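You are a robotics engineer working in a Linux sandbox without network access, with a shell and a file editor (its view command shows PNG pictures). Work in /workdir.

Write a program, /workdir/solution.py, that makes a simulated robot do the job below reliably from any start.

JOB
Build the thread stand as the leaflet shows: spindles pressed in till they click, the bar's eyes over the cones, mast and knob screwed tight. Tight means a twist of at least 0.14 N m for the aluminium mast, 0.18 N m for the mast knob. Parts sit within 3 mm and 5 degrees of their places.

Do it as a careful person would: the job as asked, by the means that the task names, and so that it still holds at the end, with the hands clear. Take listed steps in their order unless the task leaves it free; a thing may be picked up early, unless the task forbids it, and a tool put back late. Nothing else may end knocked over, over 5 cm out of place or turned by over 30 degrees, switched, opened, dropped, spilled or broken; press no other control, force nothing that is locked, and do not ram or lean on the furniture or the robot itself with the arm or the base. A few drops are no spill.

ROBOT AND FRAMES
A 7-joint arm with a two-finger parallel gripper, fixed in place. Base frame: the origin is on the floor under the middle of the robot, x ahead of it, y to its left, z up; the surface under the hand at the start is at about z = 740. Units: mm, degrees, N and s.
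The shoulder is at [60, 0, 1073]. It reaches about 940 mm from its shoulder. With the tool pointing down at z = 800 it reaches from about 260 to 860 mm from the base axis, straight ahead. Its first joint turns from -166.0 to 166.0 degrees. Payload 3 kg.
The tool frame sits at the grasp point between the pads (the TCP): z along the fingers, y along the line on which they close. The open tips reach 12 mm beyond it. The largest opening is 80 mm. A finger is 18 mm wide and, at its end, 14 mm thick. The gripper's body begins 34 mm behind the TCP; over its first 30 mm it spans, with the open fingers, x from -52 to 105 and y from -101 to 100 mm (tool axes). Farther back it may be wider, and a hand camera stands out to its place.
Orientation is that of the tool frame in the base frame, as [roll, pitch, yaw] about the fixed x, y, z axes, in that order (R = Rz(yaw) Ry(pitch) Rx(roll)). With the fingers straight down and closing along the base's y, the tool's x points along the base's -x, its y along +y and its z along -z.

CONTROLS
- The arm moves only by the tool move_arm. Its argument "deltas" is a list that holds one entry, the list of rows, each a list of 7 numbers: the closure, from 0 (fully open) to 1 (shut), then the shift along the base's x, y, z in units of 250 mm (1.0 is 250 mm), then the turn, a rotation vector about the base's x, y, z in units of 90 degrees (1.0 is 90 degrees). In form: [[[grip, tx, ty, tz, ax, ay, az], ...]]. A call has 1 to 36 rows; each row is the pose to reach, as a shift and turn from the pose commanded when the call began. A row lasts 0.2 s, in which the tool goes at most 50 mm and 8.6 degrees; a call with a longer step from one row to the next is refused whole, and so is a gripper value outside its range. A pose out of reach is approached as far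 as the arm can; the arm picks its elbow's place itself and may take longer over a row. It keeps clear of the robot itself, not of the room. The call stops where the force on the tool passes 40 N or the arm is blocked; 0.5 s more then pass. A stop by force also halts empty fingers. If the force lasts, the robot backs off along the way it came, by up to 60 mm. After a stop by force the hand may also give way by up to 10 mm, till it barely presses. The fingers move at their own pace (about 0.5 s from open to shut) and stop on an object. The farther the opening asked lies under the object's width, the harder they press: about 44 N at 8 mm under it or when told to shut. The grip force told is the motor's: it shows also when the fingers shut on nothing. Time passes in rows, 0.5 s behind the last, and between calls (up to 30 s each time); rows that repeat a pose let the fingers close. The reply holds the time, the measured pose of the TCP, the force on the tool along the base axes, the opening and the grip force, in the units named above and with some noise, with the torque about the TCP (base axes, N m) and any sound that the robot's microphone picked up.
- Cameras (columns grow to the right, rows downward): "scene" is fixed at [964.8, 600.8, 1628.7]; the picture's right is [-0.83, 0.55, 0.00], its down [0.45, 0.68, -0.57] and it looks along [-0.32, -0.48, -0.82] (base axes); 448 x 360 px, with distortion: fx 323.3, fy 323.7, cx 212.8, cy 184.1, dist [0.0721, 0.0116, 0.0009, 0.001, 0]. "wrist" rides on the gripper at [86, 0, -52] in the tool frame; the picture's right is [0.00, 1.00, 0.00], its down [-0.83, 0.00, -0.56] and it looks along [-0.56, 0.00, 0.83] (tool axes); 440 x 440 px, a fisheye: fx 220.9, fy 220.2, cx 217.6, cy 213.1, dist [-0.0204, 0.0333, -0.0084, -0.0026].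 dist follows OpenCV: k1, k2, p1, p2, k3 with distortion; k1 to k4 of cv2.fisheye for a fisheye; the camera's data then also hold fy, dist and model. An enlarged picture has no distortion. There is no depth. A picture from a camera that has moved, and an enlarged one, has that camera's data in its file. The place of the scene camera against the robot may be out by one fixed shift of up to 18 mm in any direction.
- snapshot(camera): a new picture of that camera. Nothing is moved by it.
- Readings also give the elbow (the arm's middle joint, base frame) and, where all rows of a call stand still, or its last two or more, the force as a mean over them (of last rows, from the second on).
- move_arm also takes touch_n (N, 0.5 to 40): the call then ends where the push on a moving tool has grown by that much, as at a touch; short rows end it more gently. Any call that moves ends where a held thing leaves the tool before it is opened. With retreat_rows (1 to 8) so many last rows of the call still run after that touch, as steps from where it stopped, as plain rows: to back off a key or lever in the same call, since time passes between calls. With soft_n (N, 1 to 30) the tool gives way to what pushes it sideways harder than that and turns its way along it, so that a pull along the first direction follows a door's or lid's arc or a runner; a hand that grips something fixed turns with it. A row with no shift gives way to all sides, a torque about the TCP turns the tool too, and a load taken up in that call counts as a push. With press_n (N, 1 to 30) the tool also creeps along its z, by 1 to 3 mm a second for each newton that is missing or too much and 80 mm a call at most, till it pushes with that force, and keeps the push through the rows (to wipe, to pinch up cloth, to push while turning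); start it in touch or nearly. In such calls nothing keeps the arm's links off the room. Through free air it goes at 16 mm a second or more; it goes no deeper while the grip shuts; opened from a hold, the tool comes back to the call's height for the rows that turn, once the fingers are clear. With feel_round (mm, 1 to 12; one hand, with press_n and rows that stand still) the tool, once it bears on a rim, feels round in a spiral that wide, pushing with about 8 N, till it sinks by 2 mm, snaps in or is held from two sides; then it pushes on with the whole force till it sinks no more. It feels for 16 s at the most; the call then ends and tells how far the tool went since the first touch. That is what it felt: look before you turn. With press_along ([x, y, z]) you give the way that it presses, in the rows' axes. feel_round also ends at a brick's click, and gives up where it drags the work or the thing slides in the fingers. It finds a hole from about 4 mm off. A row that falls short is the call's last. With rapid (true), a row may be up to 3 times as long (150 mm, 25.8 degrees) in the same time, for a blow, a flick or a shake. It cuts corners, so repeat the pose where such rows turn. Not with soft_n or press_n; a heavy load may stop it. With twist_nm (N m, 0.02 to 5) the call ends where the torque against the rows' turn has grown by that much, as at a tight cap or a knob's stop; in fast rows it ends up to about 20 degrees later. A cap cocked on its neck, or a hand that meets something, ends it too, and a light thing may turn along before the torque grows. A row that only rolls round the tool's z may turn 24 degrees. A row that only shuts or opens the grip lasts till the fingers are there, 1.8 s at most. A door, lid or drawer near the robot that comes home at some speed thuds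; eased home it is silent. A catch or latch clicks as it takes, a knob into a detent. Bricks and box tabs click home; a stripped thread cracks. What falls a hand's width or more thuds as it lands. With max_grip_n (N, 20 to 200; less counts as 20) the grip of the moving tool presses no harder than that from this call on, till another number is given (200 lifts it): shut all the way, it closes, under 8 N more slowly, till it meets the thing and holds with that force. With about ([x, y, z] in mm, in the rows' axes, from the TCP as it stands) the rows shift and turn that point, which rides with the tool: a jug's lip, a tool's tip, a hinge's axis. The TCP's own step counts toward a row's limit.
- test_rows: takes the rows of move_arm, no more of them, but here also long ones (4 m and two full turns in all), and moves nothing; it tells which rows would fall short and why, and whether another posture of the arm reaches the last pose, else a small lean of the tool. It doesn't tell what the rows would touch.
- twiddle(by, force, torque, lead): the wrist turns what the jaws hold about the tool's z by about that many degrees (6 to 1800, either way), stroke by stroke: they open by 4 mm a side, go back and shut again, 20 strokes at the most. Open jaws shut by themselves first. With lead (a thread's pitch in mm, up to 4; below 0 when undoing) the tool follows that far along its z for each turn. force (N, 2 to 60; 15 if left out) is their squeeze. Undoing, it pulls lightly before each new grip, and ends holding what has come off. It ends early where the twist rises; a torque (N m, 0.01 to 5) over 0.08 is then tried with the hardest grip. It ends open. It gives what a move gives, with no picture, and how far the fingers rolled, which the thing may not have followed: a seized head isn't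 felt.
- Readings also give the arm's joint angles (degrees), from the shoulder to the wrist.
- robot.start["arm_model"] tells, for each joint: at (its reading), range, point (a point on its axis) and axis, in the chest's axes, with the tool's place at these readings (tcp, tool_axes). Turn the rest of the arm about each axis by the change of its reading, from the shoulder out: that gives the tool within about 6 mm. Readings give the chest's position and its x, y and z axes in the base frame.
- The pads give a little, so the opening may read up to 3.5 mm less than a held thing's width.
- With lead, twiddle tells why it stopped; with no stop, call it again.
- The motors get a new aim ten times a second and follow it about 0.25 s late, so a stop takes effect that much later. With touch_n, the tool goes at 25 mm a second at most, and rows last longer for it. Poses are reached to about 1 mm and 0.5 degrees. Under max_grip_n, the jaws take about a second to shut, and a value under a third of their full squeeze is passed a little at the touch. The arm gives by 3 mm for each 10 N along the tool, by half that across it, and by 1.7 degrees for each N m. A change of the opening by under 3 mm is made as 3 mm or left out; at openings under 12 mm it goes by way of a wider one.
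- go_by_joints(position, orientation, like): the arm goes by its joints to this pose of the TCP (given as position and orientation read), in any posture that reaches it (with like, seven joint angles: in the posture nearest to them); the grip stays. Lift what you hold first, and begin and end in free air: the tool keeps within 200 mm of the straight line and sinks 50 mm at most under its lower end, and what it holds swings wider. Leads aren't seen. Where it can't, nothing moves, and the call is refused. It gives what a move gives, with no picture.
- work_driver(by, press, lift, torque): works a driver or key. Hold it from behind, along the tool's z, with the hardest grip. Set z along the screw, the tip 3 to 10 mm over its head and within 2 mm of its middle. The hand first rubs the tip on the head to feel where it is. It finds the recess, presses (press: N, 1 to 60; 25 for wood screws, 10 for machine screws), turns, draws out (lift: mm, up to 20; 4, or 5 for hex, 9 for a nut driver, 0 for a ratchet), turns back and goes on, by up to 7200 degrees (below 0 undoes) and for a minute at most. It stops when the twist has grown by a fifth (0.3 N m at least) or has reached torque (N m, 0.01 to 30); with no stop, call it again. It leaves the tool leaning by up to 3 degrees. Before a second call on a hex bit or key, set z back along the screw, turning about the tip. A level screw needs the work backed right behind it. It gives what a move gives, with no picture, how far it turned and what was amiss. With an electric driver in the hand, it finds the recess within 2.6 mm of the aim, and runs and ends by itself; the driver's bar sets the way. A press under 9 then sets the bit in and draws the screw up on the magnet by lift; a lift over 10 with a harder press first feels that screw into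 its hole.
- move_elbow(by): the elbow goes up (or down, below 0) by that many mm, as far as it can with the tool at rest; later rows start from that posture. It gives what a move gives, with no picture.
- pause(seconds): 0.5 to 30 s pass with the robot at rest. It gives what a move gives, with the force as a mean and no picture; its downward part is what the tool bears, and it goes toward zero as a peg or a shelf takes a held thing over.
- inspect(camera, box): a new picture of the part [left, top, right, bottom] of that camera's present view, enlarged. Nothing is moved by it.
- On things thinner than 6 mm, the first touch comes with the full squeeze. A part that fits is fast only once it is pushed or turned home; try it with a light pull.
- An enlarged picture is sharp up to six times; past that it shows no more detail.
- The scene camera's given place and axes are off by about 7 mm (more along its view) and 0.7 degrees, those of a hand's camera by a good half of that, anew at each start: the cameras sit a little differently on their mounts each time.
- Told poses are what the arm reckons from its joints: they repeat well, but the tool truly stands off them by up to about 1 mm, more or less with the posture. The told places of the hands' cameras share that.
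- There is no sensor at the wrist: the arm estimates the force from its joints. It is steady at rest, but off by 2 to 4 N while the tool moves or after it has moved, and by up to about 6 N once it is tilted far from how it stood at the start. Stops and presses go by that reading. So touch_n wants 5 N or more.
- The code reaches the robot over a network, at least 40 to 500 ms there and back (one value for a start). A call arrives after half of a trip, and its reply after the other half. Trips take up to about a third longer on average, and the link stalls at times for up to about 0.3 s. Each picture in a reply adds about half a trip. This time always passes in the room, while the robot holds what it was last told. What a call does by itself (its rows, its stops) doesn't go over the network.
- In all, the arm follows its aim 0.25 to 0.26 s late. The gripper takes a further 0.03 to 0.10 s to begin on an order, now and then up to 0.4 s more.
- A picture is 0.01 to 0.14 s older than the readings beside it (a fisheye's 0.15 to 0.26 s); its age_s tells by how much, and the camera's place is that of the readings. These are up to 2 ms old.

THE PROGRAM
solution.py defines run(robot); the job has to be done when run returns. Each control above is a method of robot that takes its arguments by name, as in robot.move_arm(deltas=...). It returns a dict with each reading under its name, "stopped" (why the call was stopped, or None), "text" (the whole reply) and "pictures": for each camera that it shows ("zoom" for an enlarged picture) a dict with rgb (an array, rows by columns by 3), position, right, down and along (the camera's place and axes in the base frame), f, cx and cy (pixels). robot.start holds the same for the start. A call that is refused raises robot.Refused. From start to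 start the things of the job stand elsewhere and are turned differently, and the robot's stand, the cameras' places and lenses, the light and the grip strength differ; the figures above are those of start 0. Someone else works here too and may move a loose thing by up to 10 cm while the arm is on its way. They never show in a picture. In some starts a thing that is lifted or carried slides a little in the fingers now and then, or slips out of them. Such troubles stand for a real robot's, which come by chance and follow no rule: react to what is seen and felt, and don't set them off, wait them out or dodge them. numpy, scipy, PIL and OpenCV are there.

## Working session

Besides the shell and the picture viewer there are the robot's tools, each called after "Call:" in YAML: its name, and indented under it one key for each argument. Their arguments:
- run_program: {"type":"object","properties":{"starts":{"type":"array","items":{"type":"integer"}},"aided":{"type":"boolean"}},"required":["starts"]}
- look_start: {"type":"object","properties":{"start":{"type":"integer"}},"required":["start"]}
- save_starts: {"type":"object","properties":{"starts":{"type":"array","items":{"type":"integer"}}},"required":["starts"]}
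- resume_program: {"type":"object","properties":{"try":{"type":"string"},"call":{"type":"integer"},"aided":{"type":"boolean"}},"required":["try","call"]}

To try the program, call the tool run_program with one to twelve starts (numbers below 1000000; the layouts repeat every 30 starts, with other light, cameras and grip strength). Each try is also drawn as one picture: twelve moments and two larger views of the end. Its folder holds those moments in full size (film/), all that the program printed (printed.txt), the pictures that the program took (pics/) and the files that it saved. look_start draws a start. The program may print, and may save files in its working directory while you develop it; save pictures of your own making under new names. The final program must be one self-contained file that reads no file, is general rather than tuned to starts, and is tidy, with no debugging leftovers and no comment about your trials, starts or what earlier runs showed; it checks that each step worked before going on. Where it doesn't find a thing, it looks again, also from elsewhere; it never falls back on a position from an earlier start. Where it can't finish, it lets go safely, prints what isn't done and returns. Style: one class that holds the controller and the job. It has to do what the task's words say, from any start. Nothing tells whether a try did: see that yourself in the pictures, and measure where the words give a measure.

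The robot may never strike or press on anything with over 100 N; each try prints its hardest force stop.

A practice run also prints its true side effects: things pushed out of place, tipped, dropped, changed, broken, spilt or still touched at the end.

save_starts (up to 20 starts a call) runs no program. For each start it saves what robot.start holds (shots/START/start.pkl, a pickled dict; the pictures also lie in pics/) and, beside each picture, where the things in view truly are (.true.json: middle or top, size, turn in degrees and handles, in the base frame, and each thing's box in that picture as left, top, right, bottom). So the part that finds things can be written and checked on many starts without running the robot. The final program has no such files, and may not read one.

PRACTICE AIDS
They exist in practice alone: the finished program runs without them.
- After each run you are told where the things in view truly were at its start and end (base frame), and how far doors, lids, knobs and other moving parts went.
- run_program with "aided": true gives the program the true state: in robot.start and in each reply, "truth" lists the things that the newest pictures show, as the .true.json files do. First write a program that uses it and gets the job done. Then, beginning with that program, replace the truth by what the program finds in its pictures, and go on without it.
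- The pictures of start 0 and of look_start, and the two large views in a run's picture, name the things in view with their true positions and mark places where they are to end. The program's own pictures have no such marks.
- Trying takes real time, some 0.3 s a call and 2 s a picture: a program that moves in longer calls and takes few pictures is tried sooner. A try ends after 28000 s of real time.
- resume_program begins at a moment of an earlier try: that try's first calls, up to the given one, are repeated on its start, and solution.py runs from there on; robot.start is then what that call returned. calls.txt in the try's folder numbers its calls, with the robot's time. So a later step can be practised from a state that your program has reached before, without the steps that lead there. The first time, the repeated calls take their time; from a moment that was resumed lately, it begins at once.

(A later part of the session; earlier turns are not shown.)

```bash
cd /workdir && for s in 18 10 11 4 9 16; do echo == $s; grep -n "stopped\|Setback\|heard" runs/031_start$s/full.txt | grep -v twiddle | cut -c1-420; done
```

```text
== 18
87:  #43 move_arm {'touch_n': 29} p[488.0, 410.8, 826.9] d[0. 0. 0.] F[-1.2, -1.9, 2.7] T[-0.15, -0.06, -0.1] w11.5 g29.9 q[ 45  29  -1 118   2  33 -30] heard: snap stops so far: 1, the hardest at 58 N stopped in row 15: the force on the tool passed its limit at 58 N (the readings are from after the stop); the commanded pose is now the measured one
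117:  #64 move_arm {'touch_n': 29} p[602.8, 383.2, 827.1] d[0. 0. 0.] F[-0.2, -5.1, 4.1] T[0.07, 0.21, 0.02] w11.5 g30.0 q[ 36  39   0 100   0  41  67] heard: snap stops so far: 2, the hardest at 70 N stopped in row 15: the force on the tool passed its limit at 70 N (the readings are from after the stop); the commanded pose is now the measured one
== 10
87:  #46 move_arm {'touch_n': 8} p[409.2, -440.8, 765.0] d[0. 0. 0.] F[0.9, -0.1, 1.1] T[0.16, 0.03, -0.03] w49.3 g25.3 q[ -38   36  -13  119    9   31 -100] stopped in row 9: the force on the tool changed by as much as was asked; the commanded pose now lies on the row's line, as far along as the tool got
126:  #72 move_arm {'touch_n': 29} p[652.9, -29.2, 826.8] d[0. 0. 0.] F[-2.9, -2.1, 5.2] T[0.25, 0.06, 0.03] w11.6 g26.1 q[  2  29  -4 118   4  33 -96] heard: snap stopped in row 15: the force on the tool changed by as much as was asked; the commanded pose now lies on the row's line, as far along as the tool got
155:  #92 move_arm {'touch_n': 29} p[766.0, -0.4, 827.0] d[0. 0. 0.] F[-0.8, 1.2, 2.5] T[-0.03, -0.06, 0.19] w11.6 g26.0 q[   0   45    0   88    0   46 -120] heard: snap stops so far: 1, the hardest at 52 N stopped in row 15: the force on the tool passed its limit at 52 N (the readings are from after the stop); the commanded pose is now the measured one
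329:  #221 move_arm {'touch_n': 12} p[688.0, -350.3, 870.0] d[0. 0. 0.] F[0.5, -0.2, -0.1] T[0.12, 0.09, 0.19] w0.0 g19.5 q[ -28   43   -2   84    2   52 -110] stops so far: 1, the hardest at 52 N stopped in row 8: the held thing left the tool; the commanded pose is now the measured one
330:Setback: the red cone has slipped out.
442:  #294 move_arm {'touch_n': 10} p[764.7, -0.9, 878.2] d[0. 0. 0.] F[1.4, -0.6, -2.2] T[0.48, -0.07, 0.25] w41.8 g26.5 q[ 20  64  -3  70 -80  99 -46] stops so far: 1, the hardest at 52 N stopped in row 7: the force on the tool changed by as much as was asked; the commanded pose now lies on the row's line, as far along as the tool got
444:Setback: the blue cone does not go into its place.
460:  #306 move_arm {'touch_n': 10} p[764.7, -0.7, 878.3] d[0. 0. 0.] F[2.5, -1.0, -1.5] T[0.39, -0.14, 0.02] w41.8 g26.0 q[ 20  65  -4  69 -80 100 -46] stops so far: 1, the hardest at 52 N stopped in row 6: the force on the tool changed by as much as was asked; the commanded pose now lies on the row's line, as far along as the tool got
462:Setback: the blue cone does not go into its place.
481:  #320 move_arm {'touch_n': 8} p[677.2, -251.7, 768.8] d[0. 0. 0.] F[0.1, 1.5, 1.4] T[-0.16, -0.1, 0.23] w41.8 g26.0 q[-16  45  -7  99   8  34  -7] stops so far: 1, the hardest at 52 N stopped in row 8: the force on the tool changed by as much as was asked; the commanded pose now lies on the row's line, as far along as the tool got
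484:Setback: the blue cone needs another grip.
518:  #346 move_arm {'touch_n': 10} p[765.3, 1.7, 860.3] d[0. 0. 0.] F[1.8, -0.8, -0.2] T[0.45, -0.07, 0.18] w39.8 g24.3 q[ 14  66  -1  53 -49  96 -50] stops so far: 1, the hardest at 52 N stopped in row 15: the force on the tool changed by as much as was asked; the commanded pose now lies on the row's line, as far along as the tool got
== 11
87:  #43 move_arm {'touch_n': 29} p[553.0, 446.0, 840.1] d[0. 0. 0.] F[-4.5, -2.6, 3.2] T[0.34, 0.0, 0.07] w12.1 g30.4 q[ 44  37  -2 101   2  42 -48] heard: snap stopped in row 9: the force on the tool changed by as much as was asked; the commanded pose now lies on the row's line, as far along as the tool got
117:  #64 move_arm {'touch_n': 29} p[436.4, 446.1, 840.8] d[0. 0. 0.] F[-0.1, 1.1, 2.3] T[-0.14, -0.15, 0.04] w11.7 g29.9 q[ 50  26   0 120   0  33  56] heard: snap stopped in row 9: the force on the tool changed by as much as was asked; the commanded pose now lies on the row's line, as far along as the tool got
149:  #87 move_arm {'touch_n': 10} p[494.1, 445.7, 935.3] d[0. 0. 0.] F[-0.5, 1.3, 1.7] T[0.04, -0.02, 0.14] w23.6 g30.1 q[ 46  22  -1 110   0  48 -44] stopped in row 10: the force on the tool changed by as much as was asked; the commanded pose now lies on the row's line, as far along as the tool got
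== 4
89:  #44 move_arm {'touch_n': 29} p[687.8, 506.3, 840.9] d[0. 0. 0.] F[-6.5, -2.9, 4.9] T[-0.24, -0.19, 0.11] w12.0 g40.0 q[41 72 -5 37  5 70 -4] heard: snap stopped in row 12: the force on the tool changed by as much as was asked; the commanded pose now lies on the row's line, as far along as the tool got
119:  #65 move_arm {'touch_n': 29} p[590.1, 570.5, 840.9] d[0. 0. 0.] F[-0.2, -1.0, 5.4] T[0.12, 0.17, -0.16] w11.7 g39.7 q[47 60  0 60  0 60 71] heard: snap stopped in row 11: the force on the tool changed by as much as was asked; the commanded pose now lies on the row's line, as far along as the tool got
159:  #96 move_arm {'twist_nm': 0.6} p[638.1, 536.6, 928.9] d[0. 0. 0.] F[0.5, 0.4, 1.0] T[0.0, 0.07, 0.15] w23.7 g40.2 q[ 36  58  15  50 -13  73 -50] stopped in row 2: the torque grew by the amount asked; the commanded pose is now the measured one
160:  #97 move_arm {'twist_nm': 0.6} p[638.0, 536.9, 929.0] d[0. 0. 0.] F[1.0, 1.3, 0.0] T[-0.1, 0.18, -0.04] w23.9 g39.9 q[ 36  58  15  50 -13  73 -50] stopped in row 2: the torque grew by the amount asked; the commanded pose is now the measured one
161:  #98 move_arm {'twist_nm': 0.6} p[638.0, 537.1, 928.9] d[0. 0. 0.] F[1.8, 1.8, 0.1] T[-0.26, 0.16, 0.04] w23.9 g40.5 q[ 36  58  14  50 -13  73 -48] stopped in row 2: the torque grew by the amount asked; the commanded pose is now the measured one
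162:  #99 move_arm {'twist_nm': 0.6} p[638.0, 536.9, 929.0] d[0. 0. 0.] F[1.2, 1.5, 0.2] T[-0.19, 0.35, 0.01] w23.9 g40.3 q[ 36  58  14  50 -13  73 -47] stopped in row 2: the torque grew by the amount asked; the commanded pose is now the measured one
163:  #100 move_arm {'twist_nm': 0.6} p[637.9, 537.1, 929.0] d[0. 0. 0.] F[0.6, 0.5, 0.4] T[0.01, 0.23, 0.02] w23.9 g40.1 q[ 36  58  14  50 -12  73 -46] stopped in row 2: the torque grew by the amount asked; the commanded pose is now the measured one
164:  #101 move_arm {'twist_nm': 0.6} p[637.9, 536.9, 929.0] d[0. 0. 0.] F[0.2, -0.2, -0.3] T[0.01, 0.0, 0.04] w23.9 g39.7 q[ 36  58  14  50 -12  73 -44] stopped in row 2: the torque grew by the amount asked; the commanded pose is now the measured one
165:  #102 move_arm {'twist_nm': 0.6} p[637.9, 537.1, 929.0] d[0. 0. 0.] F[0.9, 0.7, 0.0] T[0.1, -0.08, -0.02] w23.9 g40.2 q[ 36  58  14  50 -12  73 -43] stopped in row 2: the torque grew by the amount asked; the commanded pose is now the measured one
337:  #219 move_arm {'touch_n': 10} p[591.7, 570.6, 885.2] d[0. 0. 0.] F[2.3, 2.6, -2.6] T[-0.26, -0.83, 0.09] w39.6 g39.9 q[  59   49   -6   94 -134   62  -22] stopped in row 8: the force on the tool changed by as much as was asked; the commanded pose now lies on the row's line, as far along as the tool got
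339:Setback: the blue cone does not go into its place.
436:Setback: no place to look from.
439:Setback: no place to look from.
== 9
86:  #42 move_arm {'touch_n': 29} p[615.0, 97.2, 826.9] d[0. 0. 0.] F[-4.4, 1.5, 3.4] T[-0.13, 0.09, 0.21] w11.7 g30.2 q[ 12  25  -2 125   2  30 -44] heard: snap stopped in row 16: the force on the tool changed by as much as was asked; the commanded pose now lies on the row's line, as far along as the tool got
115:  #62 move_arm {'touch_n': 10} p[676.2, -2.2, 842.2] d[0. 0. 0.] F[0.3, 1.2, 2.8] T[-0.15, -0.03, 0.2] w11.7 g29.9 q[  0  30   0 112   0  37  67] stopped in row 13: the force on the tool changed by as much as was asked; the commanded pose now lies on the row's line, as far along as the tool got
116:  #63 move_arm {'touch_n': 29} p[676.7, -1.8, 840.9] d[0. 0. 0.] F[-1.9, 2.6, 4.9] T[-0.3, -0.07, 0.27] w11.7 g29.7 q[  0  30   0 112   0  37  67] heard: snap stopped in row 9: the force on the tool changed by as much as was asked; the commanded pose now lies on the row's line, as far along as the tool got
147:  #85 move_arm {'touch_n': 10} p[644.3, 47.1, 935.6] d[0. 0. 0.] F[-1.2, 3.1, -0.4] T[-0.02, -0.19, 0.25] w23.9 g30.1 q[  7  16  -3 119   1  45 -24] stopped in row 11: the force on the tool changed by as much as was asked; the commanded pose now lies on the row's line, as far along as the tool got
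296:  #198 move_arm {'touch_n': 10} p[612.8, 95.7, 802.6] d[0. 0. 0.] F[-3.6, 3.1, -0.1] T[-0.04, 0.1, 0.39] w49.9 g30.1 q[ 29  51  -1  97 -60  90 -29] stopped in row 14: the force on the tool changed by as much as was asked; the commanded pose now lies on the row's line, as far along as the tool got
370:  #248 move_arm {'touch_n': 10} p[644.0, 47.0, 951.0] d[0. 0. 0.] F[-3.6, 1.1, 2.5] T[-0.09, -0.3, 0.22] w19.6 g30.2 q[   0   15    5  118   -2   48 -117] stopped in row 15: the force on the tool changed by as much as was asked; the commanded pose now lies on the row's line, as far along as the tool got
== 16
90:  #45 move_arm {'touch_n': 29} p[499.7, 530.9, 827.1] d[0. 0. 0.] F[-4.9, -3.8, 4.3] T[-0.1, 0.2, 0.05] w11.5 g30.3 q[ 52  42  -2  93   2  45 -83] heard: snap stopped in row 16: the force on the tool changed by as much as was asked; the commanded pose now lies on the row's line, as far along as the tool got
119:  #65 move_arm {'touch_n': 29} p[554.0, 636.9, 836.9] d[0. 0. 0.] F[-2.6, -3.1, -2.9] T[0.17, 0.08, -0.03] w11.5 g31.1 q[ 55  71  -7  39   8  69 -18] heard: snap stopped in row 12: the force on the tool changed by as much as was asked; the commanded pose now lies on the row's line, as far along as the tool got
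148:  #85 move_arm {'touch_n': 10} p[526.2, 581.7, 935.8] d[0. 0. 0.] F[-0.3, -0.6, 0.1] T[-0.01, 0.1, -0.15] w23.8 g31.2 q[55 44 -6 73  4 63 62] stopped in row 10: the force on the tool changed by as much as was asked; the commanded pose now lies on the row's line, as far along as the tool got
328:  #217 move_arm {'touch_n': 10} p[552.3, 634.2, 858.5] d[0. 0. 0.] F[-0.4, -1.1, -0.1] T[0.13, 0.05, -0.18] w40.7 g30.0 q[49 61  6 57 -7 58 18] stopped in row 15: the force on the tool changed by as much as was asked; the commanded pose now lies on the row's line, as far along as the tool got
```

```bash
cd /workdir && sed -n 1,55p src/b_motion.py | sed -n 14,60p; cat src/c_camera.py; cat exp/dev.py exp/job.py exp/drop.py exp/res.py
```

```text
        self.joint_points = apply(chest, model['point'])
        self.joint_axes = unit(np.array(model['axis']) @ chest[:3, :3].T)
        self.tool_zero = chest @ pose(model['tcp'], Rotation.from_matrix(np.array(model['tool_axes']).T).as_matrix())
        self.hand_skin = skin(HAND_BOXES, HAND_ROUNDS)
        self.finger_skin = skin(FINGER_BOXES, gap=6.0)
        self.closure = float(np.clip(1 - robot.start['gripper_width'] / 80, 0, 1))
        self.camera_error = np.zeros(6)
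        self.floor = TABLE + LEAFLET_TOP
        self.overviews = []
        self.first_overviews = []
        self.ruled_out = []
        self.calibrated = False
        self.looks = {}
        self.things = {}
        self.held = None
        self.in_hand = None
        self.picked = None
        self.misses = 0
        self.built = []
        self.lenses = {camera: self.view_of(picture, camera == 'wrist')
                       for camera, picture in robot.start['pictures'].items()}

    # ------------------------------------------------------------------ readings

    def call(self, control, **arguments):
        reply = getattr(self.robot, control)(**arguments)
        if 'position' in reply:
            self.reading = reply
        self.heard += ' '.join(line for line in reply['text'].splitlines() if line.startswith('heard'))
        if self.held:
            self.things[self.held] = self.tool @ self.in_hand
        if control == 'twiddle':
            self.closure = float(np.clip(1 - self.opening / 80, 0, 1))
        if control == 'twiddle' or reply.get('stopped') or 'press_n' in arguments:
            self.aim = self.tool
        return reply

    @property
    def tool(self):
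        axes = Rotation.from_euler('xyz', self.reading['orientation'], degrees=True).as_matrix()
        return pose(self.reading['position'], axes)


    # ------------------------------------------------------------------ pictures

    def view_of(self, picture, wrist):
        view = {key: picture[key] for key in ('f', 'cx', 'cy')}
        view.update(rgb=np.asarray(picture['rgb']), eye=np.array(picture['position'], float),
                    axes=unit([picture[key] for key in ('right', 'down', 'along')]),
                    fy=picture.get('fy', picture['f']), model=picture.get('model'), dist=picture.get('dist'),
                    tool=self.tool if wrist else None, opening=self.opening, load=self.load_points(), maps={})
        return view

    def snapshot(self, camera='wrist'):
        return self.view_of(self.call('snapshot', camera=camera)['pictures'][camera], camera == 'wrist')

    def close_up(self, place, size, camera='wrist'):
        """An enlarged picture that shows about `size` mm around a place."""
        lens = self.lenses[camera]
        if camera == 'wrist':
            moved = self.tool @ np.linalg.inv(lens['tool'])
            lens = dict(lens, eye=apply(moved, [lens['eye']])[0], axes=lens['axes'] @ moved[:3, :3].T, tool=self.tool)
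        middle, distance = self.project(lens, np.asarray(place, float))
        height, width = lens['rgb'].shape[:2]
        half = np.clip(np.arctan(size / 2 / distance) * lens['f'], 36, 140)
        middle = np.clip(middle, half, np.array([width, height]) - half)
        box = [int(round(v)) for v in (*(middle - half), *(middle + half))]
        return self.view_of(self.call('inspect', camera=camera, box=box)['pictures']['zoom'], camera == 'wrist')

    def true_camera(self, view, error=None):
        """A view's eye and axes, with the hand camera's mounting error taken out."""
        if view['tool'] is None:
            return view['eye'], view['axes']
        error, tool = self.camera_error if error is None else error, view['tool'][:3, :3]
        return view['eye'] + tool @ error[:3], view['axes'] @ turn(tool @ error[3:]).T

    def project(self, view, points, error=None):
        """Pixels of points, and their distances from the camera."""
        eye, axes = self.true_camera(view, error)
        x, y, z = np.moveaxis((points - eye) @ axes.T, -1, 0)
        off_axis, k = np.hypot(x, y) + 1e-9, view['dist']
        if view['model'] == 'fisheye':
            angle = np.minimum(np.arctan2(off_axis, z), 1.5)
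            scale = angle * np.polyval([*k[::-1], 1], angle ** 2) / off_axis
        else:
            scale = 1 / np.maximum(z, 0.2 * off_axis)
            if view['model']:
                scale = scale * np.polyval([k[4], k[1], k[0], 1], np.minimum((off_axis * scale) ** 2, 1.5))
        pixels = np.stack([view['f'] * x * scale + view['cx'], view['fy'] * y * scale + view['cy']], axis=-1)
        return pixels, np.hypot(off_axis, z)

    def hidden(self, points, eye, bodies, depth=1.0):
        """Which points lie behind one of these (kind, pose) bodies, seen from the eye(s)."""
        reach = np.linalg.norm(eye - points, axis=-1, keepdims=True)
        steps = np.minimum(np.r_[2:20:2, 20:100:4, 100:340:8], reach - 25)
        rays = points[..., None, :] + steps[..., None] * ((eye - points) / reach)[..., None, :]
        covered = np.zeros(rays.shape[:-1], bool)
        for kind, where in bodies:
            local = (rays - where[:3, 3]) @ where[:3, :3]
            low, high = self.bounds(kind)
            near = ((local > low) & (local < high)).all(axis=-1)
            if near.any():
                covered[near] |= distance_to(kind, local[near]) < -depth
        return covered.any(axis=-1)

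    def bodies(self, *but):
        return [(kind_of(name), where) for name, where in self.around().items() if name not in but]

    def go_to_view(self, place, name=None, others=(), distance=230.0, tilts=(0, 17, 34), yaw_apart=0):
        """Aims the hand camera at a place, from a side that adds to the other views."""
        grid = np.array(list(itertools.product(np.arange(0, 360, 15.0), tilts, (1.0, 1.25, 1.6))))
        axes = tool_axes(grid[:, 0], grid[:, 1])
        eyes = place - (distance * grid[:, 2:]) * (axes @ CAMERA_ALONG)
        goals = pose(eyes - axes @ CAMERA_AT, axes)
        joints, room = self.postures(goals)
        merit = -np.abs(joints - self.joints).sum(axis=1) / 100 - 4 * grid[:, 2]
        if name in SEATS:
            merit -= grid[:, 1] / 15
        for view in others:
            merit += np.minimum(angle_between(view['eye'] - place, eyes - place), 42) / 6
            merit += np.minimum(angle_between(view['tool'][:3, 0] * (1, 1, 0), axes[..., 0] * (1, 1, 0)), yaw_apart) / 10
        around = place + skin(rounds=[(0, 0, 0, 8, 14, 14)], gap=12.0)
        good = np.flatnonzero(room > 8)
        good = good[self.clearance(goals[good], joints[good], load=self.load_points()) > 22]
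        merit[good] -= 12 * self.hidden(around[None], eyes[good, None], self.bodies(name)).mean(axis=1)
        good = good[np.argsort(-merit[good])]
        for best, winding in [(best, False) for best in good[:12]] + [(best, True) for best in good[:3]]:
            rows = self.find_way(goals[best], winding)
            if rows is not None:
                return self.follow(rows)
        raise Setback('no place to look from')


import pickle, time
from PIL import Image
np.set_printoptions(precision=2, suppress=True, linewidth=170)
class Dev(ThreadStandBuilder):
    verbose = True
    n = 0
    def call(self, control, **a):
        r = super().call(control, **a)
        self.n += 1
        if self.verbose and 'position' in r:
            known = ('clock', 'position', 'orientation', 'force', 'wrist_torque', 'gripper_width', 'finger_force', 'joint angles', 'elbow', 'chest', 'mean force', 'joints allow')
            extra = [l for l in r['text'].splitlines() if not l.startswith(known)]
            print(f"  #{self.n} {control} { {k: v for k, v in a.items() if k != 'deltas'} or ''} p{r['position']} d{np.round(np.array(r['position']) - self.aim[:3, 3] - (250 * np.array(a['deltas'][0][-1][1:4]) if 'deltas' in a and not r['stopped'] and 'press_n' not in a else 0), 1)} F{r.get('mean force', r['force'])} T{r['wrist_torque']} w{r['gripper_width']} g{r['finger_force']} q{np.round(r['joint angles']).astype(int)}", *extra)
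        return r
    def truth(self):
        return self.call('snapshot', camera='scene')['truth']
    def shot(self, name, P=None, size=100, camera='wrist'):
        if P is None:
            pic = self.call('snapshot', camera=camera)['pictures'][camera]
        else:
            c = self.robot.start['pictures'][camera]
            if camera == 'wrist':
                l = (np.array(P) - self.tool[:3, 3]) @ self.tool[:3, :3] - CAMERA_AT
                v = np.array([l[1], l @ [-0.8265, 0, -0.5629], l @ CAMERA_ALONG]); r = np.hypot(v[0], v[1]) + 1e-9
                uv = v[:2] / r * np.arctan2(r, v[2])
            else:
                l = np.array(P) - c['position']; v = np.array([l @ c['right'], l @ c['down'], l @ c['along']]); uv = v[:2] / v[2]
            u = uv * c['f'] + (c['cx'], c['cy']); h = size / 2 / np.linalg.norm(v) * c['f']
            H, W = c['rgb'].shape[:2]
            pic = self.call('inspect', camera=camera, box=[int(max(0, u[0] - h)), int(max(0, u[1] - h)), int(min(W, u[0] + h)), int(min(H, u[1] + h))])['pictures']['zoom']
        d = dict(pic); d['tool'] = self.tool; d['w'] = self.opening
        pickle.dump(d, open(name + '.pkl', 'wb')); Image.fromarray(pic['rgb']).save(name + '.png')
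NAMES={'oblong iron foot':'foot','red thread cone':'red cone','blue thread cone':'blue cone','thread guide bar':'bar','aluminium mast':'mast','mast knob':'knob','thread stand leaflet':'leaflet','mast board':'rack','cone board':'tray','wooden spindle':'spindle','cone holder':'holder'}
def truth_poses(tr):
    out={}
    for t in tr:
        n=NAMES.get(t['name'])
        if not n: continue
        R=yawed(float(t['yaw'])); c=np.array(t['centre']); h=t['size'][2]
        if n in('spindle','holder'):
            if any(k.endswith(n) and np.linalg.norm(apply(v,[[0,0,h/2]])[0]-c)<8 for k,v in out.items()): continue
            n=('second ' if 'first '+n in out else 'first ')+n
        out[n]=pose(c-R@[0,96.5 if n=='leaflet' else 0,h/2],R)
    return out


class Job(Dev):
    true = {}
    raw = []
    saved = []
    def call(self, control, **a):
        r = super().call(control, **a)
        if 'truth' in r and r.get('pictures'):
            self.raw = r['truth']
        if 'position' not in r and self.verbose:
            print(f'  #{self.n} {control}')
        return r
    def err(self, name):
        if name not in self.things: return 'unknown'
        c = self.centre(name); k = kind_of(name)
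        cands = [t for t in self.raw if kind_of(NAMES.get(t['name'], '?')) == k and (k != 'cone' or NAMES[t['name']] == name)]
        s = f'at {c} tilt {angle_between(self.things[name][:3, 2], UP):.1f} yaw {bearing_of(self.things[name][:3, 0]):.1f}'
        if not cands: return s
        t = min(cands, key=lambda t: np.linalg.norm(c - t['centre']))
        return s + f" err {c - t['centre']} true yaw {t['yaw']}"
    def say(self, *a):
        print(f"[{self.reading['clock']:.0f}s cpu {time.process_time():.0f}]", *a)
    def refine(self, name, views):
        ok = super().refine(name, views)
        self.say('refine', name, ok, [round(float(self.score(name, self.things[name][None], [v])[0]), 2) for v in views], self.err(name))
        self.keep('refine', name, views)
        return ok
    def keep(self, what, name, views):
        self.saved.append(dict(what=what, name=name, n=self.n, things=dict(self.things), error=self.camera_error.copy(), truth=self.raw, held=self.held, in_hand=self.in_hand, tool=self.tool, joints=self.joints, built=list(self.built), picked=self.picked and tuple(self.picked), misses=self.misses,
                               views=[{k: (v if k != 'maps' else {}) for k, v in view.items()} for view in views]))
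    def close_up(self, *a, **k):
        self.last = super().close_up(*a, **k)
        self.recent = self.recent[-3:] + [self.last]
        return self.last
    recent = []
    def check_hold(self):
        before = self.in_hand.copy(); self.recent = []
        try:
            super().check_hold()
        finally:
            d = self.in_hand @ np.linalg.inv(before)
            self.things[self.held] = self.tool @ self.in_hand
            self.say('check_hold', self.held, 'shift', d[:3, 3], 'turn', turn_vector(d[:3, :3]), 'score', round(float(self.score(self.held, self.things[self.held][None], [self.last], 0.3)[0]), 2), self.err(self.held))
            self.keep('hold', self.held, self.recent); self.saved[-1]['before'] = before; self.recent = []
    def held_pose(self, name, views, swings):
        where, sc = super().held_pose(name, views, swings)
        a = where @ np.linalg.inv(self.picked.in_hand)
        print('       seen %.2f' % sc, len(views[0]), len(swings), a[:3, 3], turn_vector(a[:3, :3]))
        return where, sc
    def search(self, name, views):
        where, sc = super().search(name, views)
        self.say('search', name, round(float(sc), 2), None if where is None else (apply(where, [self.middle(name)])[0], where[:3, 2]))
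        return where, sc
    def survey(self):
        super().survey()
        for n in self.things: self.say('survey', n, self.err(n) if n not in ('leaflet',) else self.things[n][:3, 3])
        self.keep('survey', None, self.overviews)
    def calibrate(self):
        super().calibrate()
        self.say('calibrated', self.camera_error, self.err('foot'))
        self.keep('calibrated', None, [])
    def take(self, name, tool, in_hand, views=()):
        g = np.linalg.inv(in_hand)
        self.say('take', name, 'point', g[:3, 3], 'tilt', round(float(angle_between(g[:3, 2], -UP)), 1), 'tool', tool[:3, 3], 'lean', self.split(tool))
        super().take(name, tool, in_hand, views)
    def mount(self, name):
        self.say('MOUNT', name)
        super().mount(name)
    def make_ready(self, name):
        self.say('make_ready', name)
        super().make_ready(name)
    def lower(self, name, goal):
        self.say('lower', name, goal[:3, 3], self.split(goal), 'foot', self.err('foot'))
        super().lower(name, goal)
    def off_seat(self, name):
        r = super().off_seat(name)
        self.say('off_seat', name, r)
        return r
    def put_down(self, tool):
        self.say('put_down', self.held, (tool @ self.in_hand)[:3, 3])
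        super().put_down(tool)


def logged(job, *a):
    import contextlib
    with open('full.txt', 'w', buffering=1) as f, contextlib.redirect_stdout(f):
        try:
            job.run(*a)
        except Exception:
            import traceback; traceback.print_exc(file=f)
        finally:
            import resource; job.say('END', resource.getrusage(0).ru_maxrss // 1024, 'MB')
            pickle.dump(dict(saved=job.saved, start={k: v for k, v in job.robot.start.items()}), open('log.pkl', 'wb'))
    lines = [l.strip()[:70] for l in open('full.txt') if l.startswith(('Setback', 'Not done', 'The thread', 'Traceback', 'RESULT')) or 'Error' in l]
    out = []
    for l in lines:
        if 'left the tool' in l or 'stopped on the way: stopped in row' in l: l = 'stop on way' + l[42:]
        if l not in out[-3:] and 'injected' not in l: out.append(l)
    print(' | '.join(out).replace('Setback: ', '')[-900:])


def run(robot):
    logged(Job(robot))


class Dropper(Job):
    """Lets each part fall once on its way to the seat."""
    due = False
    def __init__(self, robot, parts=SEATS):
        super().__init__(robot)
        self.to_drop = set(parts); self.rng = np.random.default_rng()
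    def bring(self, name):
        self.due = name in self.to_drop; self.to_drop.discard(name)
        return super().bring(name)
    def follow(self, rows):
        if not (self.due and self.held and len(rows) > 3):
            return super().follow(rows)
        self.due = False
        k = int(self.rng.integers(1, len(rows) - 1))
        if k > 12: self.run_rows(rows[:k - 10], max_grip_n=200)
        chunk = rows[k - 10 if k > 12 else 0:k + 2]
        cl = np.full(len(chunk), 1.0); cl[-2:] = max(0, 1 - (self.opening + 30) / 80)
        d = np.c_[cl, (chunk - self.aim)[:, :3, 3] / 250, turn_vector(chunk[:, :3, :3] @ self.aim[:3, :3].T) / 90]
        self.call('move_arm', deltas=[d.tolist()]); self.aim = chunk[-1]
        self.set_opening(0); self.call('pause', seconds=3)
        k = kind_of(self.held)
        self.say('DROPPED', self.held, 'from', rows[len(rows) and min(len(rows) - 1, 0) or 0, :3, 3] * 0 + self.tool[:3, 3], [(t['centre'], t['yaw']) for t in self.truth() if kind_of(NAMES.get(t['name'], '?')) == k])
        raise Setback('injected')
    def run(self):
        needs = {'first holder': 'first spindle', 'second holder': 'second spindle', 'red cone': 'first holder', 'blue cone': 'second holder', 'bar': 'mast', 'knob': 'bar'}
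        if self.attempt(self.prepare):
            for name in SEATS:
                self.attempt(self.make_ready, name, tries=2)
            for name in SEATS:
                if name in needs and needs[name] not in self.built: continue
                if self.attempt(self.mount, name):
                    self.built.append(name); self.move_built()
                else:
                    print('RESULT failed', name)
                    if self.held: self.attempt(self.put_aside, tries=1)
            self.attempt(self.finish, tries=2)
        print('RESULT missing', [name for name in SEATS if name not in self.built])


def run(robot):
    logged(Dropper(robot))


def resumed(robot, run, n, cls=None):
    """A Job restored from a run's log as it was at its last record before call n."""
    import glob
    D = pickle.load(open(glob.glob(f'/workdir/runs/{run}*/log.pkl')[0], 'rb'))
    now = robot.start
    class Proxy:
        start = D['start']
        def __getattr__(self, k): return getattr(robot, k)
    b = (cls or Job)(Proxy())
    e = [e for e in D['saved'] if e['n'] <= n][-1]
    b.things = dict(e['things']); b.camera_error = e['error'].copy(); b.held = e['held']; b.in_hand = e['in_hand']; b.built = list(e['built'])
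    b.picked = e.get('picked') and Pick(*e['picked']); b.misses = e.get('misses', 0)
    b.floor = TABLE; b.calibrated = True; b.n = n
    surveys = [s['views'] for s in D['saved'] if s['what'] == 'survey' and s['n'] <= n]
    b.first_overviews, b.overviews = surveys[0], surveys[-1]
    b.reading = now; b.aim = b.tool
    b.closure = 1.0 if now['finger_force'] > 5 else float(np.clip(1 - now['gripper_width'] / 80, 0, 1))
    return b
def yaws(b):
    return {t['name'].split()[-1]: t['yaw'] for t in b.robot.snapshot(camera='scene')['truth'] if t['name'] in ('aluminium mast', 'mast knob', 'thread guide bar', 'oblong iron foot')}
```

```bash
cd /workdir; sed -n 305,445p runs/031_start4/full.txt | cut -c1-250
```

```text
  #195 inspect
[506s cpu 54] refine blue cone True [0.56] at [565.84 370.94 763.28] tilt 94.2 yaw -101.9 err [-1.16  0.94  0.28] true yaw 26.0
  #196 move_arm  p[580.7, 314.3, 923.8] d[-0.3  0.   0.1] F[2.5, 0.5, -0.4] T[0.06, 0.24, -0.1] w55.4 g0.0 q[ 32  21  -2 114   1  46 -75]
  #197 inspect
[511s cpu 54] refine blue cone True [0.56, 0.53] at [566.36 371.14 762.72] tilt 94.6 yaw -102.0 err [-0.64  1.14 -0.28] true yaw 26.0
[511s cpu 56] take blue cone point [ 0. -0. 86.] tilt 90.0 tool [533.68 377.98 760.03] lean (array([-3.12, -4.04,  0.  ]), np.float64(168.0783420443689))
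  #198 move_arm  p[580.7, 314.4, 923.8] d[-0.2  0.1  0.1] F[2.49, 0.54, -0.36] T[0.05, 0.24, -0.09] w55.4 g0.2 q[ 33  21  -2 114   1  46 -75]
  #199 move_arm  p[550.8, 355.7, 849.5] d[ 0.4  0.2 -0.7] F[0.5, 2.1, -0.5] T[-0.13, -0.06, 0.08] w55.4 g0.0 q[ 49  28 -12 116   4  36   5]
  #200 move_arm  p[533.7, 377.4, 809.9] d[ 0.  -0.6 -0.1] F[1.2, 1.5, 0.8] T[-0.14, 0.17, -0.04] w55.4 g0.0 q[ 60  35 -20 115  12  32  44]
  #201 move_elbow {'by': 150} p[533.6, 377.6, 810.1] d[-0.1 -0.2  0.1] F[1.4, 1.6, 0.0] T[-0.26, -0.13, 0.14] w55.4 g0.1 q[ 51  33 -11 115   2  31  51] out of reach, approached as far as the arm can: row 1
  #202 go_by_joints {'position': [533.6840896618676, 377.8386995488827, 809.9984742792717], 'like': [39.08124992402207, 32.46716589961915, -5.667484485721416e-14, 115.1500910078953, -9.491630768708815, 31.576425215424894, 59.098734757661774], 'orient
  #203 inspect
[522s cpu 56] refine blue cone True [0.57, 0.52, 0.54] at [566.33 371.09 762.79] tilt 94.6 yaw -102.1 err [-0.67  1.09 -0.21] true yaw 26.0
  #204 move_arm  p[533.6, 377.9, 800.4] d[-0.1 -0.1  0.3] F[0.2, 1.1, 1.5] T[-0.24, 0.09, 0.04] w55.4 g0.0 q[ 40  34   0 115  -9  31  59]
  #205 move_arm {'touch_n': 10} p[533.8, 377.4, 759.8] d[ 0.1 -0.6 -0.3] F[0.2, 1.5, 2.0] T[-0.25, 0.0, 0.11] w55.4 g0.1 q[ 40  39  -1 113 -10  27  60]
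  #206 move_arm  p[533.8, 377.4, 759.9] d[ 0.1 -0.4 -0.1] F[0.2, 1.57, 1.99] T[-0.26, 0.0, 0.11] w39.8 g39.9 q[ 40  39  -1 113 -10  27  60]
  #207 move_arm {'touch_n': 12} p[533.8, 378.3, 810.0] d[ 0.1  0.5 -0. ] F[0.3, 1.9, 0.0] T[-0.24, -0.02, 0.09] w39.8 g40.2 q[ 40  32   0 115  -9  32  59]
  #208 move_arm  p[495.1, 392.2, 990.0] d[-0.3 -0.6 -0. ] F[1.3, 1.3, -1.4] T[-0.44, -0.22, 0.03] w39.8 g39.7 q[ 40   5   2 132 -42  22  28]
  #209 move_arm  p[523.3, 475.9, 990.5] d[-0.3  0.3  0.5] F[2.3, 1.0, -1.6] T[-0.41, -0.65, 0.09] w39.8 g40.1 q[  50   16    0  120 -120   37   11]
  #210 move_arm  p[589.4, 570.3, 971.5] d[-0.2 -0.1 -0.3] F[2.3, 0.9, -2.1] T[-0.26, -0.81, 0.13] w39.8 g40.6 q[  59   38   -6   99 -132   55  -28]
  #211 inspect
  #212 inspect
  #213 inspect
       seen 0.27 1 141 [-0.09  0.06 -1.32] [-0.   -1.52  0.06]
  #214 move_arm  p[589.6, 570.3, 996.8] d[ 0.1 -0.   0.1] F[1.5, 2.2, -2.5] T[-0.21, -0.71, -0.4] w39.8 g40.2 q[  58   36   -6   99 -131   54  -30]
  #215 inspect
  #216 inspect
       seen 0.20 2 141 [-0.15 -0.15 -1.53] [-0.   -1.44  0.01]
[550s cpu 60] check_hold blue cone shift [-0.15 -0.15 -1.53] turn [-0.   -1.44  0.01] score 0.41 at [586.98 569.81 963.41] tilt 1.5 yaw 16.2 err [-4.02 -1.19 -1.59] true yaw 10.0
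[550s cpu 60] lower blue cone [591.09 570.65 858.95] (array([ 25.39, -87.85,   0.  ]), np.float64(16.135365381018005)) foot at [637.52 537.97 757.5 ] tilt 0.0 yaw 146.1 err [-1.48  0.97  0.5 ] true yaw 146.0
  #217 move_arm  p[590.7, 570.6, 952.9] d[-0.4 -0.  -0. ] F[1.7, 0.8, -0.7] T[-0.49, -0.46, 0.02] w39.8 g39.4 q[  59   41   -6   98 -133   58  -26]
  #218 move_arm {'touch_n': 10} p[591.2, 570.7, 900.0] d[ 0.2  0.1 -0.4] F[2.3, -0.2, -1.3] T[-0.38, -0.54, 0.23] w39.8 g40.0 q[  59   47   -5   95 -134   61  -23]
  #219 move_arm {'touch_n': 10} p[591.7, 570.6, 885.2] d[0. 0. 0.] F[2.3, 2.6, -2.6] T[-0.26, -0.83, 0.09] w39.6 g39.9 q[  59   49   -6   94 -134   62  -22] stopped in row 8: the force on the tool changed by as much as was asked; the commanded pose n
  #220 move_arm  p[591.1, 570.4, 952.5] d[-0.6 -0.2 -0.4] F[2.0, 1.9, -2.2] T[-0.33, -0.8, -0.09] w39.6 g40.0 q[  59   41   -6   98 -133   58  -26]
Setback: the blue cone does not go into its place.
[563s cpu 60] MOUNT blue cone
  #221 move_arm  p[590.9, 570.8, 971.9] d[-0.2  0.3 -0. ] F[2.9, 0.2, -3.2] T[-0.27, -0.77, 0.11] w39.6 g40.1 q[  60   40   -5   97 -126   59  -32]
  #222 inspect
  #223 inspect
  #224 inspect
       seen 0.18 1 141 [ 0.09 -0.15 -0.89] [-0.   -5.41  0.05]
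  #225 move_arm  p[590.7, 570.8, 997.1] d[-0.4  0.2  0.2] F[1.9, 2.1, -1.3] T[-0.42, -0.45, -0.09] w39.6 g39.0 q[  59   37   -5   98 -125   58  -34]
  #226 inspect
  #227 inspect
       seen 0.14 2 141 [ 0.07  0.1  -1.11] [-0.   -5.37  0.02]
[569s cpu 63] check_hold blue cone shift [0.12 0.24 0.43] turn [-0.   -3.92  0.01] score 0.34 at [586.98 569.93 964.  ] tilt 4.3 yaw 11.3 err [-4.02 -1.07 -1.  ] true yaw 5.0
[569s cpu 63] lower blue cone [590.66 570.65 858.79] (array([ 18.4 , -93.57,   0.  ]), np.float64(11.148110722825425)) foot at [637.52 537.97 757.5 ] tilt 0.0 yaw 146.1 err [-1.48  0.97  0.5 ] true yaw 146.0
  #228 move_arm  p[590.5, 570.2, 953.1] d[-0.2 -0.5  0.3] F[3.5, 0.8, 0.4] T[-0.27, -0.51, 0.0] w39.6 g40.1 q[  61   43   -6   96 -128   65  -28]
  #229 move_arm {'touch_n': 10} p[590.8, 570.5, 902.2] d[ 0.2 -0.1  0.1] F[1.1, 1.7, -1.9] T[-0.49, -0.77, 0.07] w39.6 g40.1 q[  61   49   -6   93 -128   67  -25]
  #230 move_arm {'touch_n': 10} p[590.8, 570.2, 857.6] d[ 0.1 -0.5  2.8] F[2.4, -2.5, 3.7] T[-0.6, -0.4, 0.19] w39.6 g40.1 q[  61   55   -6   90 -129   69  -24]
  #231 move_arm  p[590.5, 570.4, 857.6] d[-0.2 -0.3  2.8] F[3.34, 0.77, -0.13] T[-0.28, -0.44, 0.1] w54.5 g0.1 q[  61   55   -6   90 -129   69  -24]
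  #232 move_arm  p[590.3, 570.9, 967.6] d[-0.4  0.2 -0.2] F[2.0, 2.0, -2.6] T[-0.39, -0.69, -0.04] w54.5 g0.0 q[  61   42   -6   97 -128   64  -29]
  #233 move_arm  p[581.1, 537.0, 978.3] d[ 0.1 -0.3 -0.1] F[0.9, 3.3, -0.2] T[-0.43, -0.15, 0.01] w54.5 g0.0 q[ 36  31  14  98 -61  32 -30]
  #234 move_arm  p[573.9, 513.2, 986.5] d[-0.3 -0.4  0.6] F[0.4, 1.7, 1.8] T[-0.07, 0.0, -0.12] w54.5 g0.0 q[ 28  39  24  78 -16  67 -22]
  #235 inspect
[595s cpu 64] refine blue cone True [0.66] at [589.27 573.35 824.2 ] tilt 0.0 yaw 146.1 err [-0.73  2.35 -0.8 ] true yaw 4.0
  #236 move_arm  p[530.7, 573.0, 984.7] d[ 0.1 -0.3  0.1] F[-1.4, 2.1, 1.7] T[-0.28, -0.29, 0.25] w54.5 g0.0 q[42 41 12 72 -8 68 54]
  #237 inspect
[599s cpu 64] refine blue cone True [0.65, 0.67] at [588.82 571.73 825.81] tilt 0.0 yaw 146.1 err [-1.18  0.73  0.81] true yaw 4.0
[599s cpu 64] off_seat blue cone (np.float64(1.5545459357986449), np.float64(0.00011459665254114654), np.float64(-0.0))
[599s cpu 64] MOUNT bar
  #238 move_arm  p[395.4, 641.6, 888.5] d[0.1 0.6 0.2] F[1.6, 1.4, 1.3] T[-0.27, 0.21, -0.07] w54.5 g0.1 q[ 52  43  13  82 -11  55  68]
  #239 inspect
[602s cpu 65] refine bar True [0.5] at [432.37 641.94 760.16] tilt 0.0 yaw 118.2 err [-1.63  0.94  0.16] true yaw 118.0
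  #240 move_arm  p[432.5, 605.5, 888.4] d[ 0.1  0.4 -0.1] F[1.3, 1.3, 1.2] T[-0.17, 0.13, 0.02] w54.5 g0.1 q[ 37  44  28  86 -23  55 -19]
  #241 inspect
[607s cpu 65] refine bar True [0.5, 0.59] at [432.42 642.03 760.18] tilt 0.0 yaw 118.2 err [-1.58  1.03  0.18] true yaw 118.0
[607s cpu 66] take bar point [ 0.  -0.  13.5] tilt 0.0 tool [432.42 642.03 769.68] lean (array([ 0.,  0., -0.]), np.float64(-61.751173896134304))
  #242 move_arm  p[432.5, 605.5, 888.4] d[ 0.1  0.3 -0.1] F[1.28, 1.65, 1.11] T[-0.16, 0.14, 0.01] w32.7 g0.0 q[ 36  44  28  86 -23  55 -19]
  #243 move_elbow {'by': 150} p[432.5, 605.2, 888.5] d[ 0.1 -0.   0. ] F[2.1, 3.9, 1.6] T[-0.35, 0.16, -0.1] w32.7 g0.1 q[ 40  43  24  87 -19  54 -21] out of reach, approached as far as the arm can: row 1
  #244 move_arm  p[431.7, 641.9, 819.6] d[-0.7 -0.1 -0.1] F[-0.3, 1.3, 1.2] T[-0.05, -0.09, 0.03] w32.7 g0.0 q[ 42  56  26  74 -26  55 -46]
  #245 move_elbow {'by': 150} p[431.9, 641.8, 819.8] d[-0.3 -0.2  0.1] F[0.5, 1.8, 1.5] T[-0.14, -0.01, 0.26] w32.7 g0.0 q[ 46  55  20  75 -20  54 -49] out of reach, approached as far as the arm can: row 1
  #246 go_by_joints {'position': [432.23767979480226, 641.9957062483148, 819.6631960685794], 'like': [59.8637508394349, 52.73196839465525, 6.336864331594133e-16, 75.3913240132267, 0.011396868583008597, 51.957589254624324, -58.38310251809955], 'orient
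  #247 inspect
[616s cpu 66] refine bar True [0.5, 0.59, 0.68] at [432.63 642.   759.79] tilt 0.0 yaw 118.2 err [-1.37  1.   -0.21] true yaw 118.0
  #248 move_arm  p[432.6, 642.0, 809.4] d[-0.  -0.   0.1] F[1.5, 2.7, -0.5] T[-0.33, 0.14, 0.07] w32.7 g0.1 q[ 60  54   0  75   0  51 -58]
  #249 move_arm {'touch_n': 10} p[432.6, 642.0, 769.5] d[-0.  -0.   0.2] F[1.3, 1.9, 1.4] T[-0.2, 0.04, 0.18] w32.7 g0.0 q[ 59  58   1  73  -1  49 -58]
  #250 move_arm  p[432.6, 642.0, 769.4] d[-0.  -0.   0.1] F[1.36, 1.92, 1.42] T[-0.19, 0.06, 0.18] w19.1 g40.1 q[ 59  58   1  73  -1  49 -58]
  #251 move_arm {'touch_n': 12} p[432.5, 642.1, 819.7] d[-0.1  0.1  0.4] F[0.5, 3.1, -0.3] T[-0.16, 0.02, 0.03] w19.1 g40.1 q[ 59  53   1  75  -1  52 -58]
  #252 move_arm  p[541.5, 513.3, 960.8] d[-0.2  0.2  0. ] F[-0.2, 1.4, 2.3] T[0.02, 0.21, 0.17] w19.1 g39.8 q[ 44  33   3  87  -2  59 -92]
  #253 move_arm  p[637.2, 537.9, 992.3] d[-0.3 -0.1 -0.3] F[2.0, -0.2, 1.0] T[-0.09, 0.11, 0.09] w19.1 g40.2 q[  41   56    4   44   -3   80 -102]
  #254 inspect
[631s cpu 67] refine foot True [0.8] at [637.26 538.38 757.5 ] tilt 0.0 yaw 146.2 err [-1.74  1.38  0.5 ] true yaw 146.0
  #255 inspect
  #256 inspect
       seen 0.46 1 1 [ 0.24 -0.08  1.03] [-0.   -0.37 -0.11]
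[631s cpu 67] check_hold bar shift [0. 0. 0.] turn [0. 0. 0.] score 0.33 at [637.23 537.92 982.69] tilt 0.2 yaw -34.1 err [-0.77  0.92  0.69] true yaw 146.0
[631s cpu 67] lower bar [637.25 538.39 950.61] (array([ 0., -0.,  0.]), np.float64(-33.81166247779039)) foot at [637.26 538.38 757.5 ] tilt 0.0 yaw 146.2 err [-1.74  1.38  0.5 ] true yaw 146.0
  #257 move_arm  p[637.4, 538.2, 973.7] d[ 0.2 -0.2  0.1] F[1.3, 2.7, 2.3] T[-0.3, 0.02, 0.06] w19.1 g40.3 q[  41   56    4   46   -3   78 -102]
  #258 move_arm {'touch_n': 10} p[637.8, 538.2, 951.9] d[ 0.6 -0.2  5.3] F[0.0, 1.1, 9.0] T[-0.2, 0.28, 0.11] w19.1 g40.2 q[  41   56    4   49   -3   75 -102]
  #259 move_arm  p[637.8, 538.1, 951.9] d[ 0.6 -0.3  5.3] F[0.42, 1.76, 2.03] T[-0.13, 0.15, 0.1] w33.1 g0.1 q[  41   56    4   49   -3   75 -102]
  #260 move_arm  p[637.1, 538.6, 988.6] d[-0.1  0.2 -0. ] F[0.7, 1.3, 0.1] T[-0.14, 0.09, 0.11] w33.1 g0.1 q[  41   56    4   44   -4   80 -102]
  #261 move_arm  p[647.3, 502.8, 1069.0] d[ 0.5 -0.  -0.3] F[0.3, 2.0, -0.4] T[-0.14, 0.03, -0.05] w33.1 g0.0 q[ 41  52  -1  40   0  88 -65]
  #262 inspect
[645s cpu 67] refine bar True [0.77] at [637.99 537.77 941.92] tilt 0.0 yaw 146.5 err [-1.01  0.77  0.92] true yaw 146.0
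  #263 move_arm  p[602.4, 528.1, 1070.6] d[-0.  -0.1  0.3] F[1.6, 2.4, 2.3] T[-0.06, 0.03, 0.04] w33.1 g0.1 q[ 50  44 -11  53   8  83  26]
  #264 inspect
[650s cpu 68] refine bar True [0.76, 0.58] at [637.87 538.29 941.19] tilt 0.0 yaw 146.4 err [-1.13  1.29  0.19] true yaw 146.0
[650s cpu 68] off_seat bar (np.float64(0.6536630043314212), np.float64(0.00011459665254114654), np.float64(0.24078337337512323))
[650s cpu 68] MOUNT knob
  #265 move_arm  p[349.9, 600.8, 892.1] d[ 0.1 -0.4  0. ] F[1.4, 1.7, 0.9] T[-0.33, 0.12, 0.01] w33.1 g0.1 q[ 69  32  -6 100   4  48  32]
  #266 inspect
[654s cpu 69] refine knob True [0.85] at [382.48 622.82 756.3 ] tilt 0.0 yaw -0.0 err [-1.52  0.82  0.3 ] true yaw 28.0
  #267 move_arm  p[401.9, 589.5, 887.8] d[0.1 0.1 0.5] F[1.2, 1.9, 2.5] T[-0.12, -0.04, 0.12] w33.1 g0.0 q[ 52  36   9  96  -7  49 -56]
  #268 inspect
[659s cpu 70] refine knob True [0.85, 0.79] at [382.15 622.7  756.96] tilt 0.0 yaw 0.6 err [-1.85  0.7   0.96] true yaw 28.0
[659s cpu 70] take knob point [ 0.  -0.  17.5] tilt 0.0 tool [382.15 622.7  766.46] lean (array([-0.,  0.,  0.]), np.float64(-19.42342527542211))
  #269 move_arm  p[401.9, 589.5, 887.8] d[0.1 0.1 0.4] F[1.23, 1.91, 2.51] T[-0.13, -0.07, 0.12] w43.2 g0.1 q[ 52  36   9  96  -7  49 -56]
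  #270 move_arm  p[382.4, 622.6, 816.5] d[ 0.3 -0.1  0. ] F[1.4, 2.9, 0.5] T[-0.28, -0.08, 0.05] w43.2 g0.1 q[ 50  47  15  89 -14  46 -90]
  #271 go_by_joints {'position': [382.21127003884385, 622.6753534456444, 816.4692510509193], 'like': [62.605910624482135, 45.457786877793765, -6.470626309671614e-15, 89.43695596887912, 0.05406309531503742, 45.14078471267495, -97.9674922018519], 'orie
  #272 inspect
[666s cpu 71] refine knob True [0.85, 0.78, 0.7] at [382.26 622.7  756.76] tilt 0.0 yaw -0.3 err [-1.74  0.7   0.76] true yaw 28.0
  #273 move_arm  p[382.2, 622.8, 805.7] d[-0.1  0.1 -0.6] F[0.9, 1.2, 2.1] T[-0.09, -0.09, 0.14] w43.2 g0.0 q[ 61  47   2  89  -2  44 -96]
  #274 move_arm {'touch_n': 10} p[382.2, 622.5, 766.2] d[-0.1 -0.2 -0.1] F[-0.8, 0.3, 1.8] T[0.06, -0.15, 0.2] w43.2 g0.0 q[ 61  51   2  88  -2  41 -96]
  #275 move_arm  p[382.2, 622.4, 766.1] d[-0.  -0.2 -0.1] F[-0.74, 0.51, 1.84] T[0.04, -0.18, 0.2] w28.3 g39.7 q[ 61  51   2  88  -2  41 -96]
  #276 move_arm {'touch_n': 12} p[382.0, 622.7, 816.5] d[-0.2  0.1  0.3] F[3.0, 0.4, 0.7] T[0.05, 0.21, 0.11] w28.3 g40.0 q[ 60  46   3  90  -3  45 -95]
  #277 move_arm  p[535.8, 507.9, 966.4] d[-0.4  0.8  0.1] F[1.1, 1.1, 1.5] T[-0.26, 0.07, -0.03] w28.3 g39.9 q[ 49  32  -2  89   1  59 -95]
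  #278 move_arm  p[636.9, 538.3, 996.5] d[-0.4 -0.1  0.2] F[1.5, 2.6, 0.4] T[-0.38, 0.13, 0.19] w28.3 g39.9 q[ 45  57  -4  42   3  82 -94]
  #279 inspect
[682s cpu 72] refine foot True [0.57] at [637.29 538.31 757.5 ] tilt 0.0 yaw 146.2 err [-1.71  1.31  0.5 ] true yaw 146.0
  #280 inspect
       seen 0.39 1 1 [-0.1  -0.1   0.91] [-0.02  0.33 -0.  ]
[682s cpu 72] check_hold knob shift [0. 0. 0.] turn [0. 0. 0.] score 0.25 at [636.87 538.31 987.16] tilt 0.1 yaw -43.5 err [-1.13  0.31  1.16] true yaw 5.0
[682s cpu 72] lower knob [637.33 538.28 968.84] (array([ 0., -0.,  0.]), np.float64(-43.84194802847991)) foot at [637.29 538.31 757.5 ] tilt 0.0 yaw 146.2 err [-1.71  1.31  0.5 ] true yaw 146.0
  #281 move_arm  p[638.0, 538.1, 977.5] d[ 0.7 -0.2  0.2] F[-0.1, 2.8, 0.3] T[-0.24, -0.15, 0.05] w28.3 g40.1 q[ 45  56  -4  45   3  78 -94]
  #282 move_arm {'touch_n': 10} p[637.6, 538.0, 969.1] d[ 0.3 -0.3  4.3] F[-0.6, 1.5, 7.7] T[-0.54, 0.17, 0.26] w28.3 g40.1 q[ 45  56  -4  47   3  77 -94]
  #283 twiddle {'by': 636.0, 'force': 20, 'torque': 0.25, 'lead': 1.0} p[637.8, 537.6, 967.2] d[0. 0. 0.] F[0.98, 1.14, -0.47] T[-0.07, -0.12, -0.12] w44.6 g0.1 q[43 56  0 48  0 76  3] fingers rolled: 636.0 strokes: 5
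  #284 twiddle {'by': 636.0, 'force': 20, 'torque': 0.25, 'lead': 1.0} p[638.4, 537.4, 965.2] d[0. 0. 0.] F[2.05, 0.87, 0.35] T[0.04, 0.28, 0.08] w44.4 g0.1 q[46 58 -8 45  6 78 98] fingers rolled: 636.0 strokes: 5
  #285 twiddle {'by': 636.0, 'force': 20, 'torque': 0.25, 'lead': 1.0} p[637.8, 537.8, 963.1] d[0. 0. 0.] F[1.08, 0.49, 1.45] T[-0.07, 0.25, 0.08] w44.6 g0.1 q[41 58  4 43 -4 79 18] fingers rolled: 636.0 strokes: 5
  #286 move_arm  p[637.7, 537.8, 963.0] d[-0.1  0.  -0.1] F[1.44, 0.45, 1.82] T[-0.08, 0.25, 0.07] w44.6 g0.1 q[41 58  4 43 -4 79 18]
  #287 move_arm  p[637.2, 537.2, 1012.4] d[-0.6 -0.6 -0.7] F[1.8, 1.1, -0.2] T[-0.02, 0.21, 0.06] w44.6 g0.0 q[42 64  4 26 -4 91 17]
Setback: no place to look from.
  #288 move_arm  p[637.2, 537.2, 1012.4] d[-0.4 -0.4 -0.5] F[1.87, 1.19, -0.24] T[-0.02, 0.25, 0.06] w54.5 g0.2 q[42 64  4 26 -4 91 17]
[830s cpu 83] MOUNT knob
Setback: no place to look from.
  #289 move_arm  p[637.2, 537.2, 1012.4] d[-0.4 -0.4 -0.5] F[1.93, 1.23, -0.2] T[-0.03, 0.22, 0.06] w64.6 g0.1 q[42 64  4 26 -4 91 17]
[842s cpu 93] MOUNT knob
  #290 move_arm  p[631.0, 488.5, 1023.6] d[-0.3  0.3 -0. ] F[1.6, 0.8, 1.9] T[0.08, 0.26, 0.14] w64.6 g0.0 q[39 51  4 46 -3 90 15]
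  #291 move_arm  p[603.7, 518.8, 1085.5] d[-0.1 -0.2  0.5] F[2.2, 2.0, 0.2] T[-0.05, 0.28, 0.34] w64.6 g0.1 q[41 42  5 54 -3 84 15]
  #292 inspect
[856s cpu 100] refine knob True [0.73] at [637.62 538.27 954.51] tilt 0.0 yaw -0.2 err [-1.38  1.27  0.51] true yaw -108.0
```

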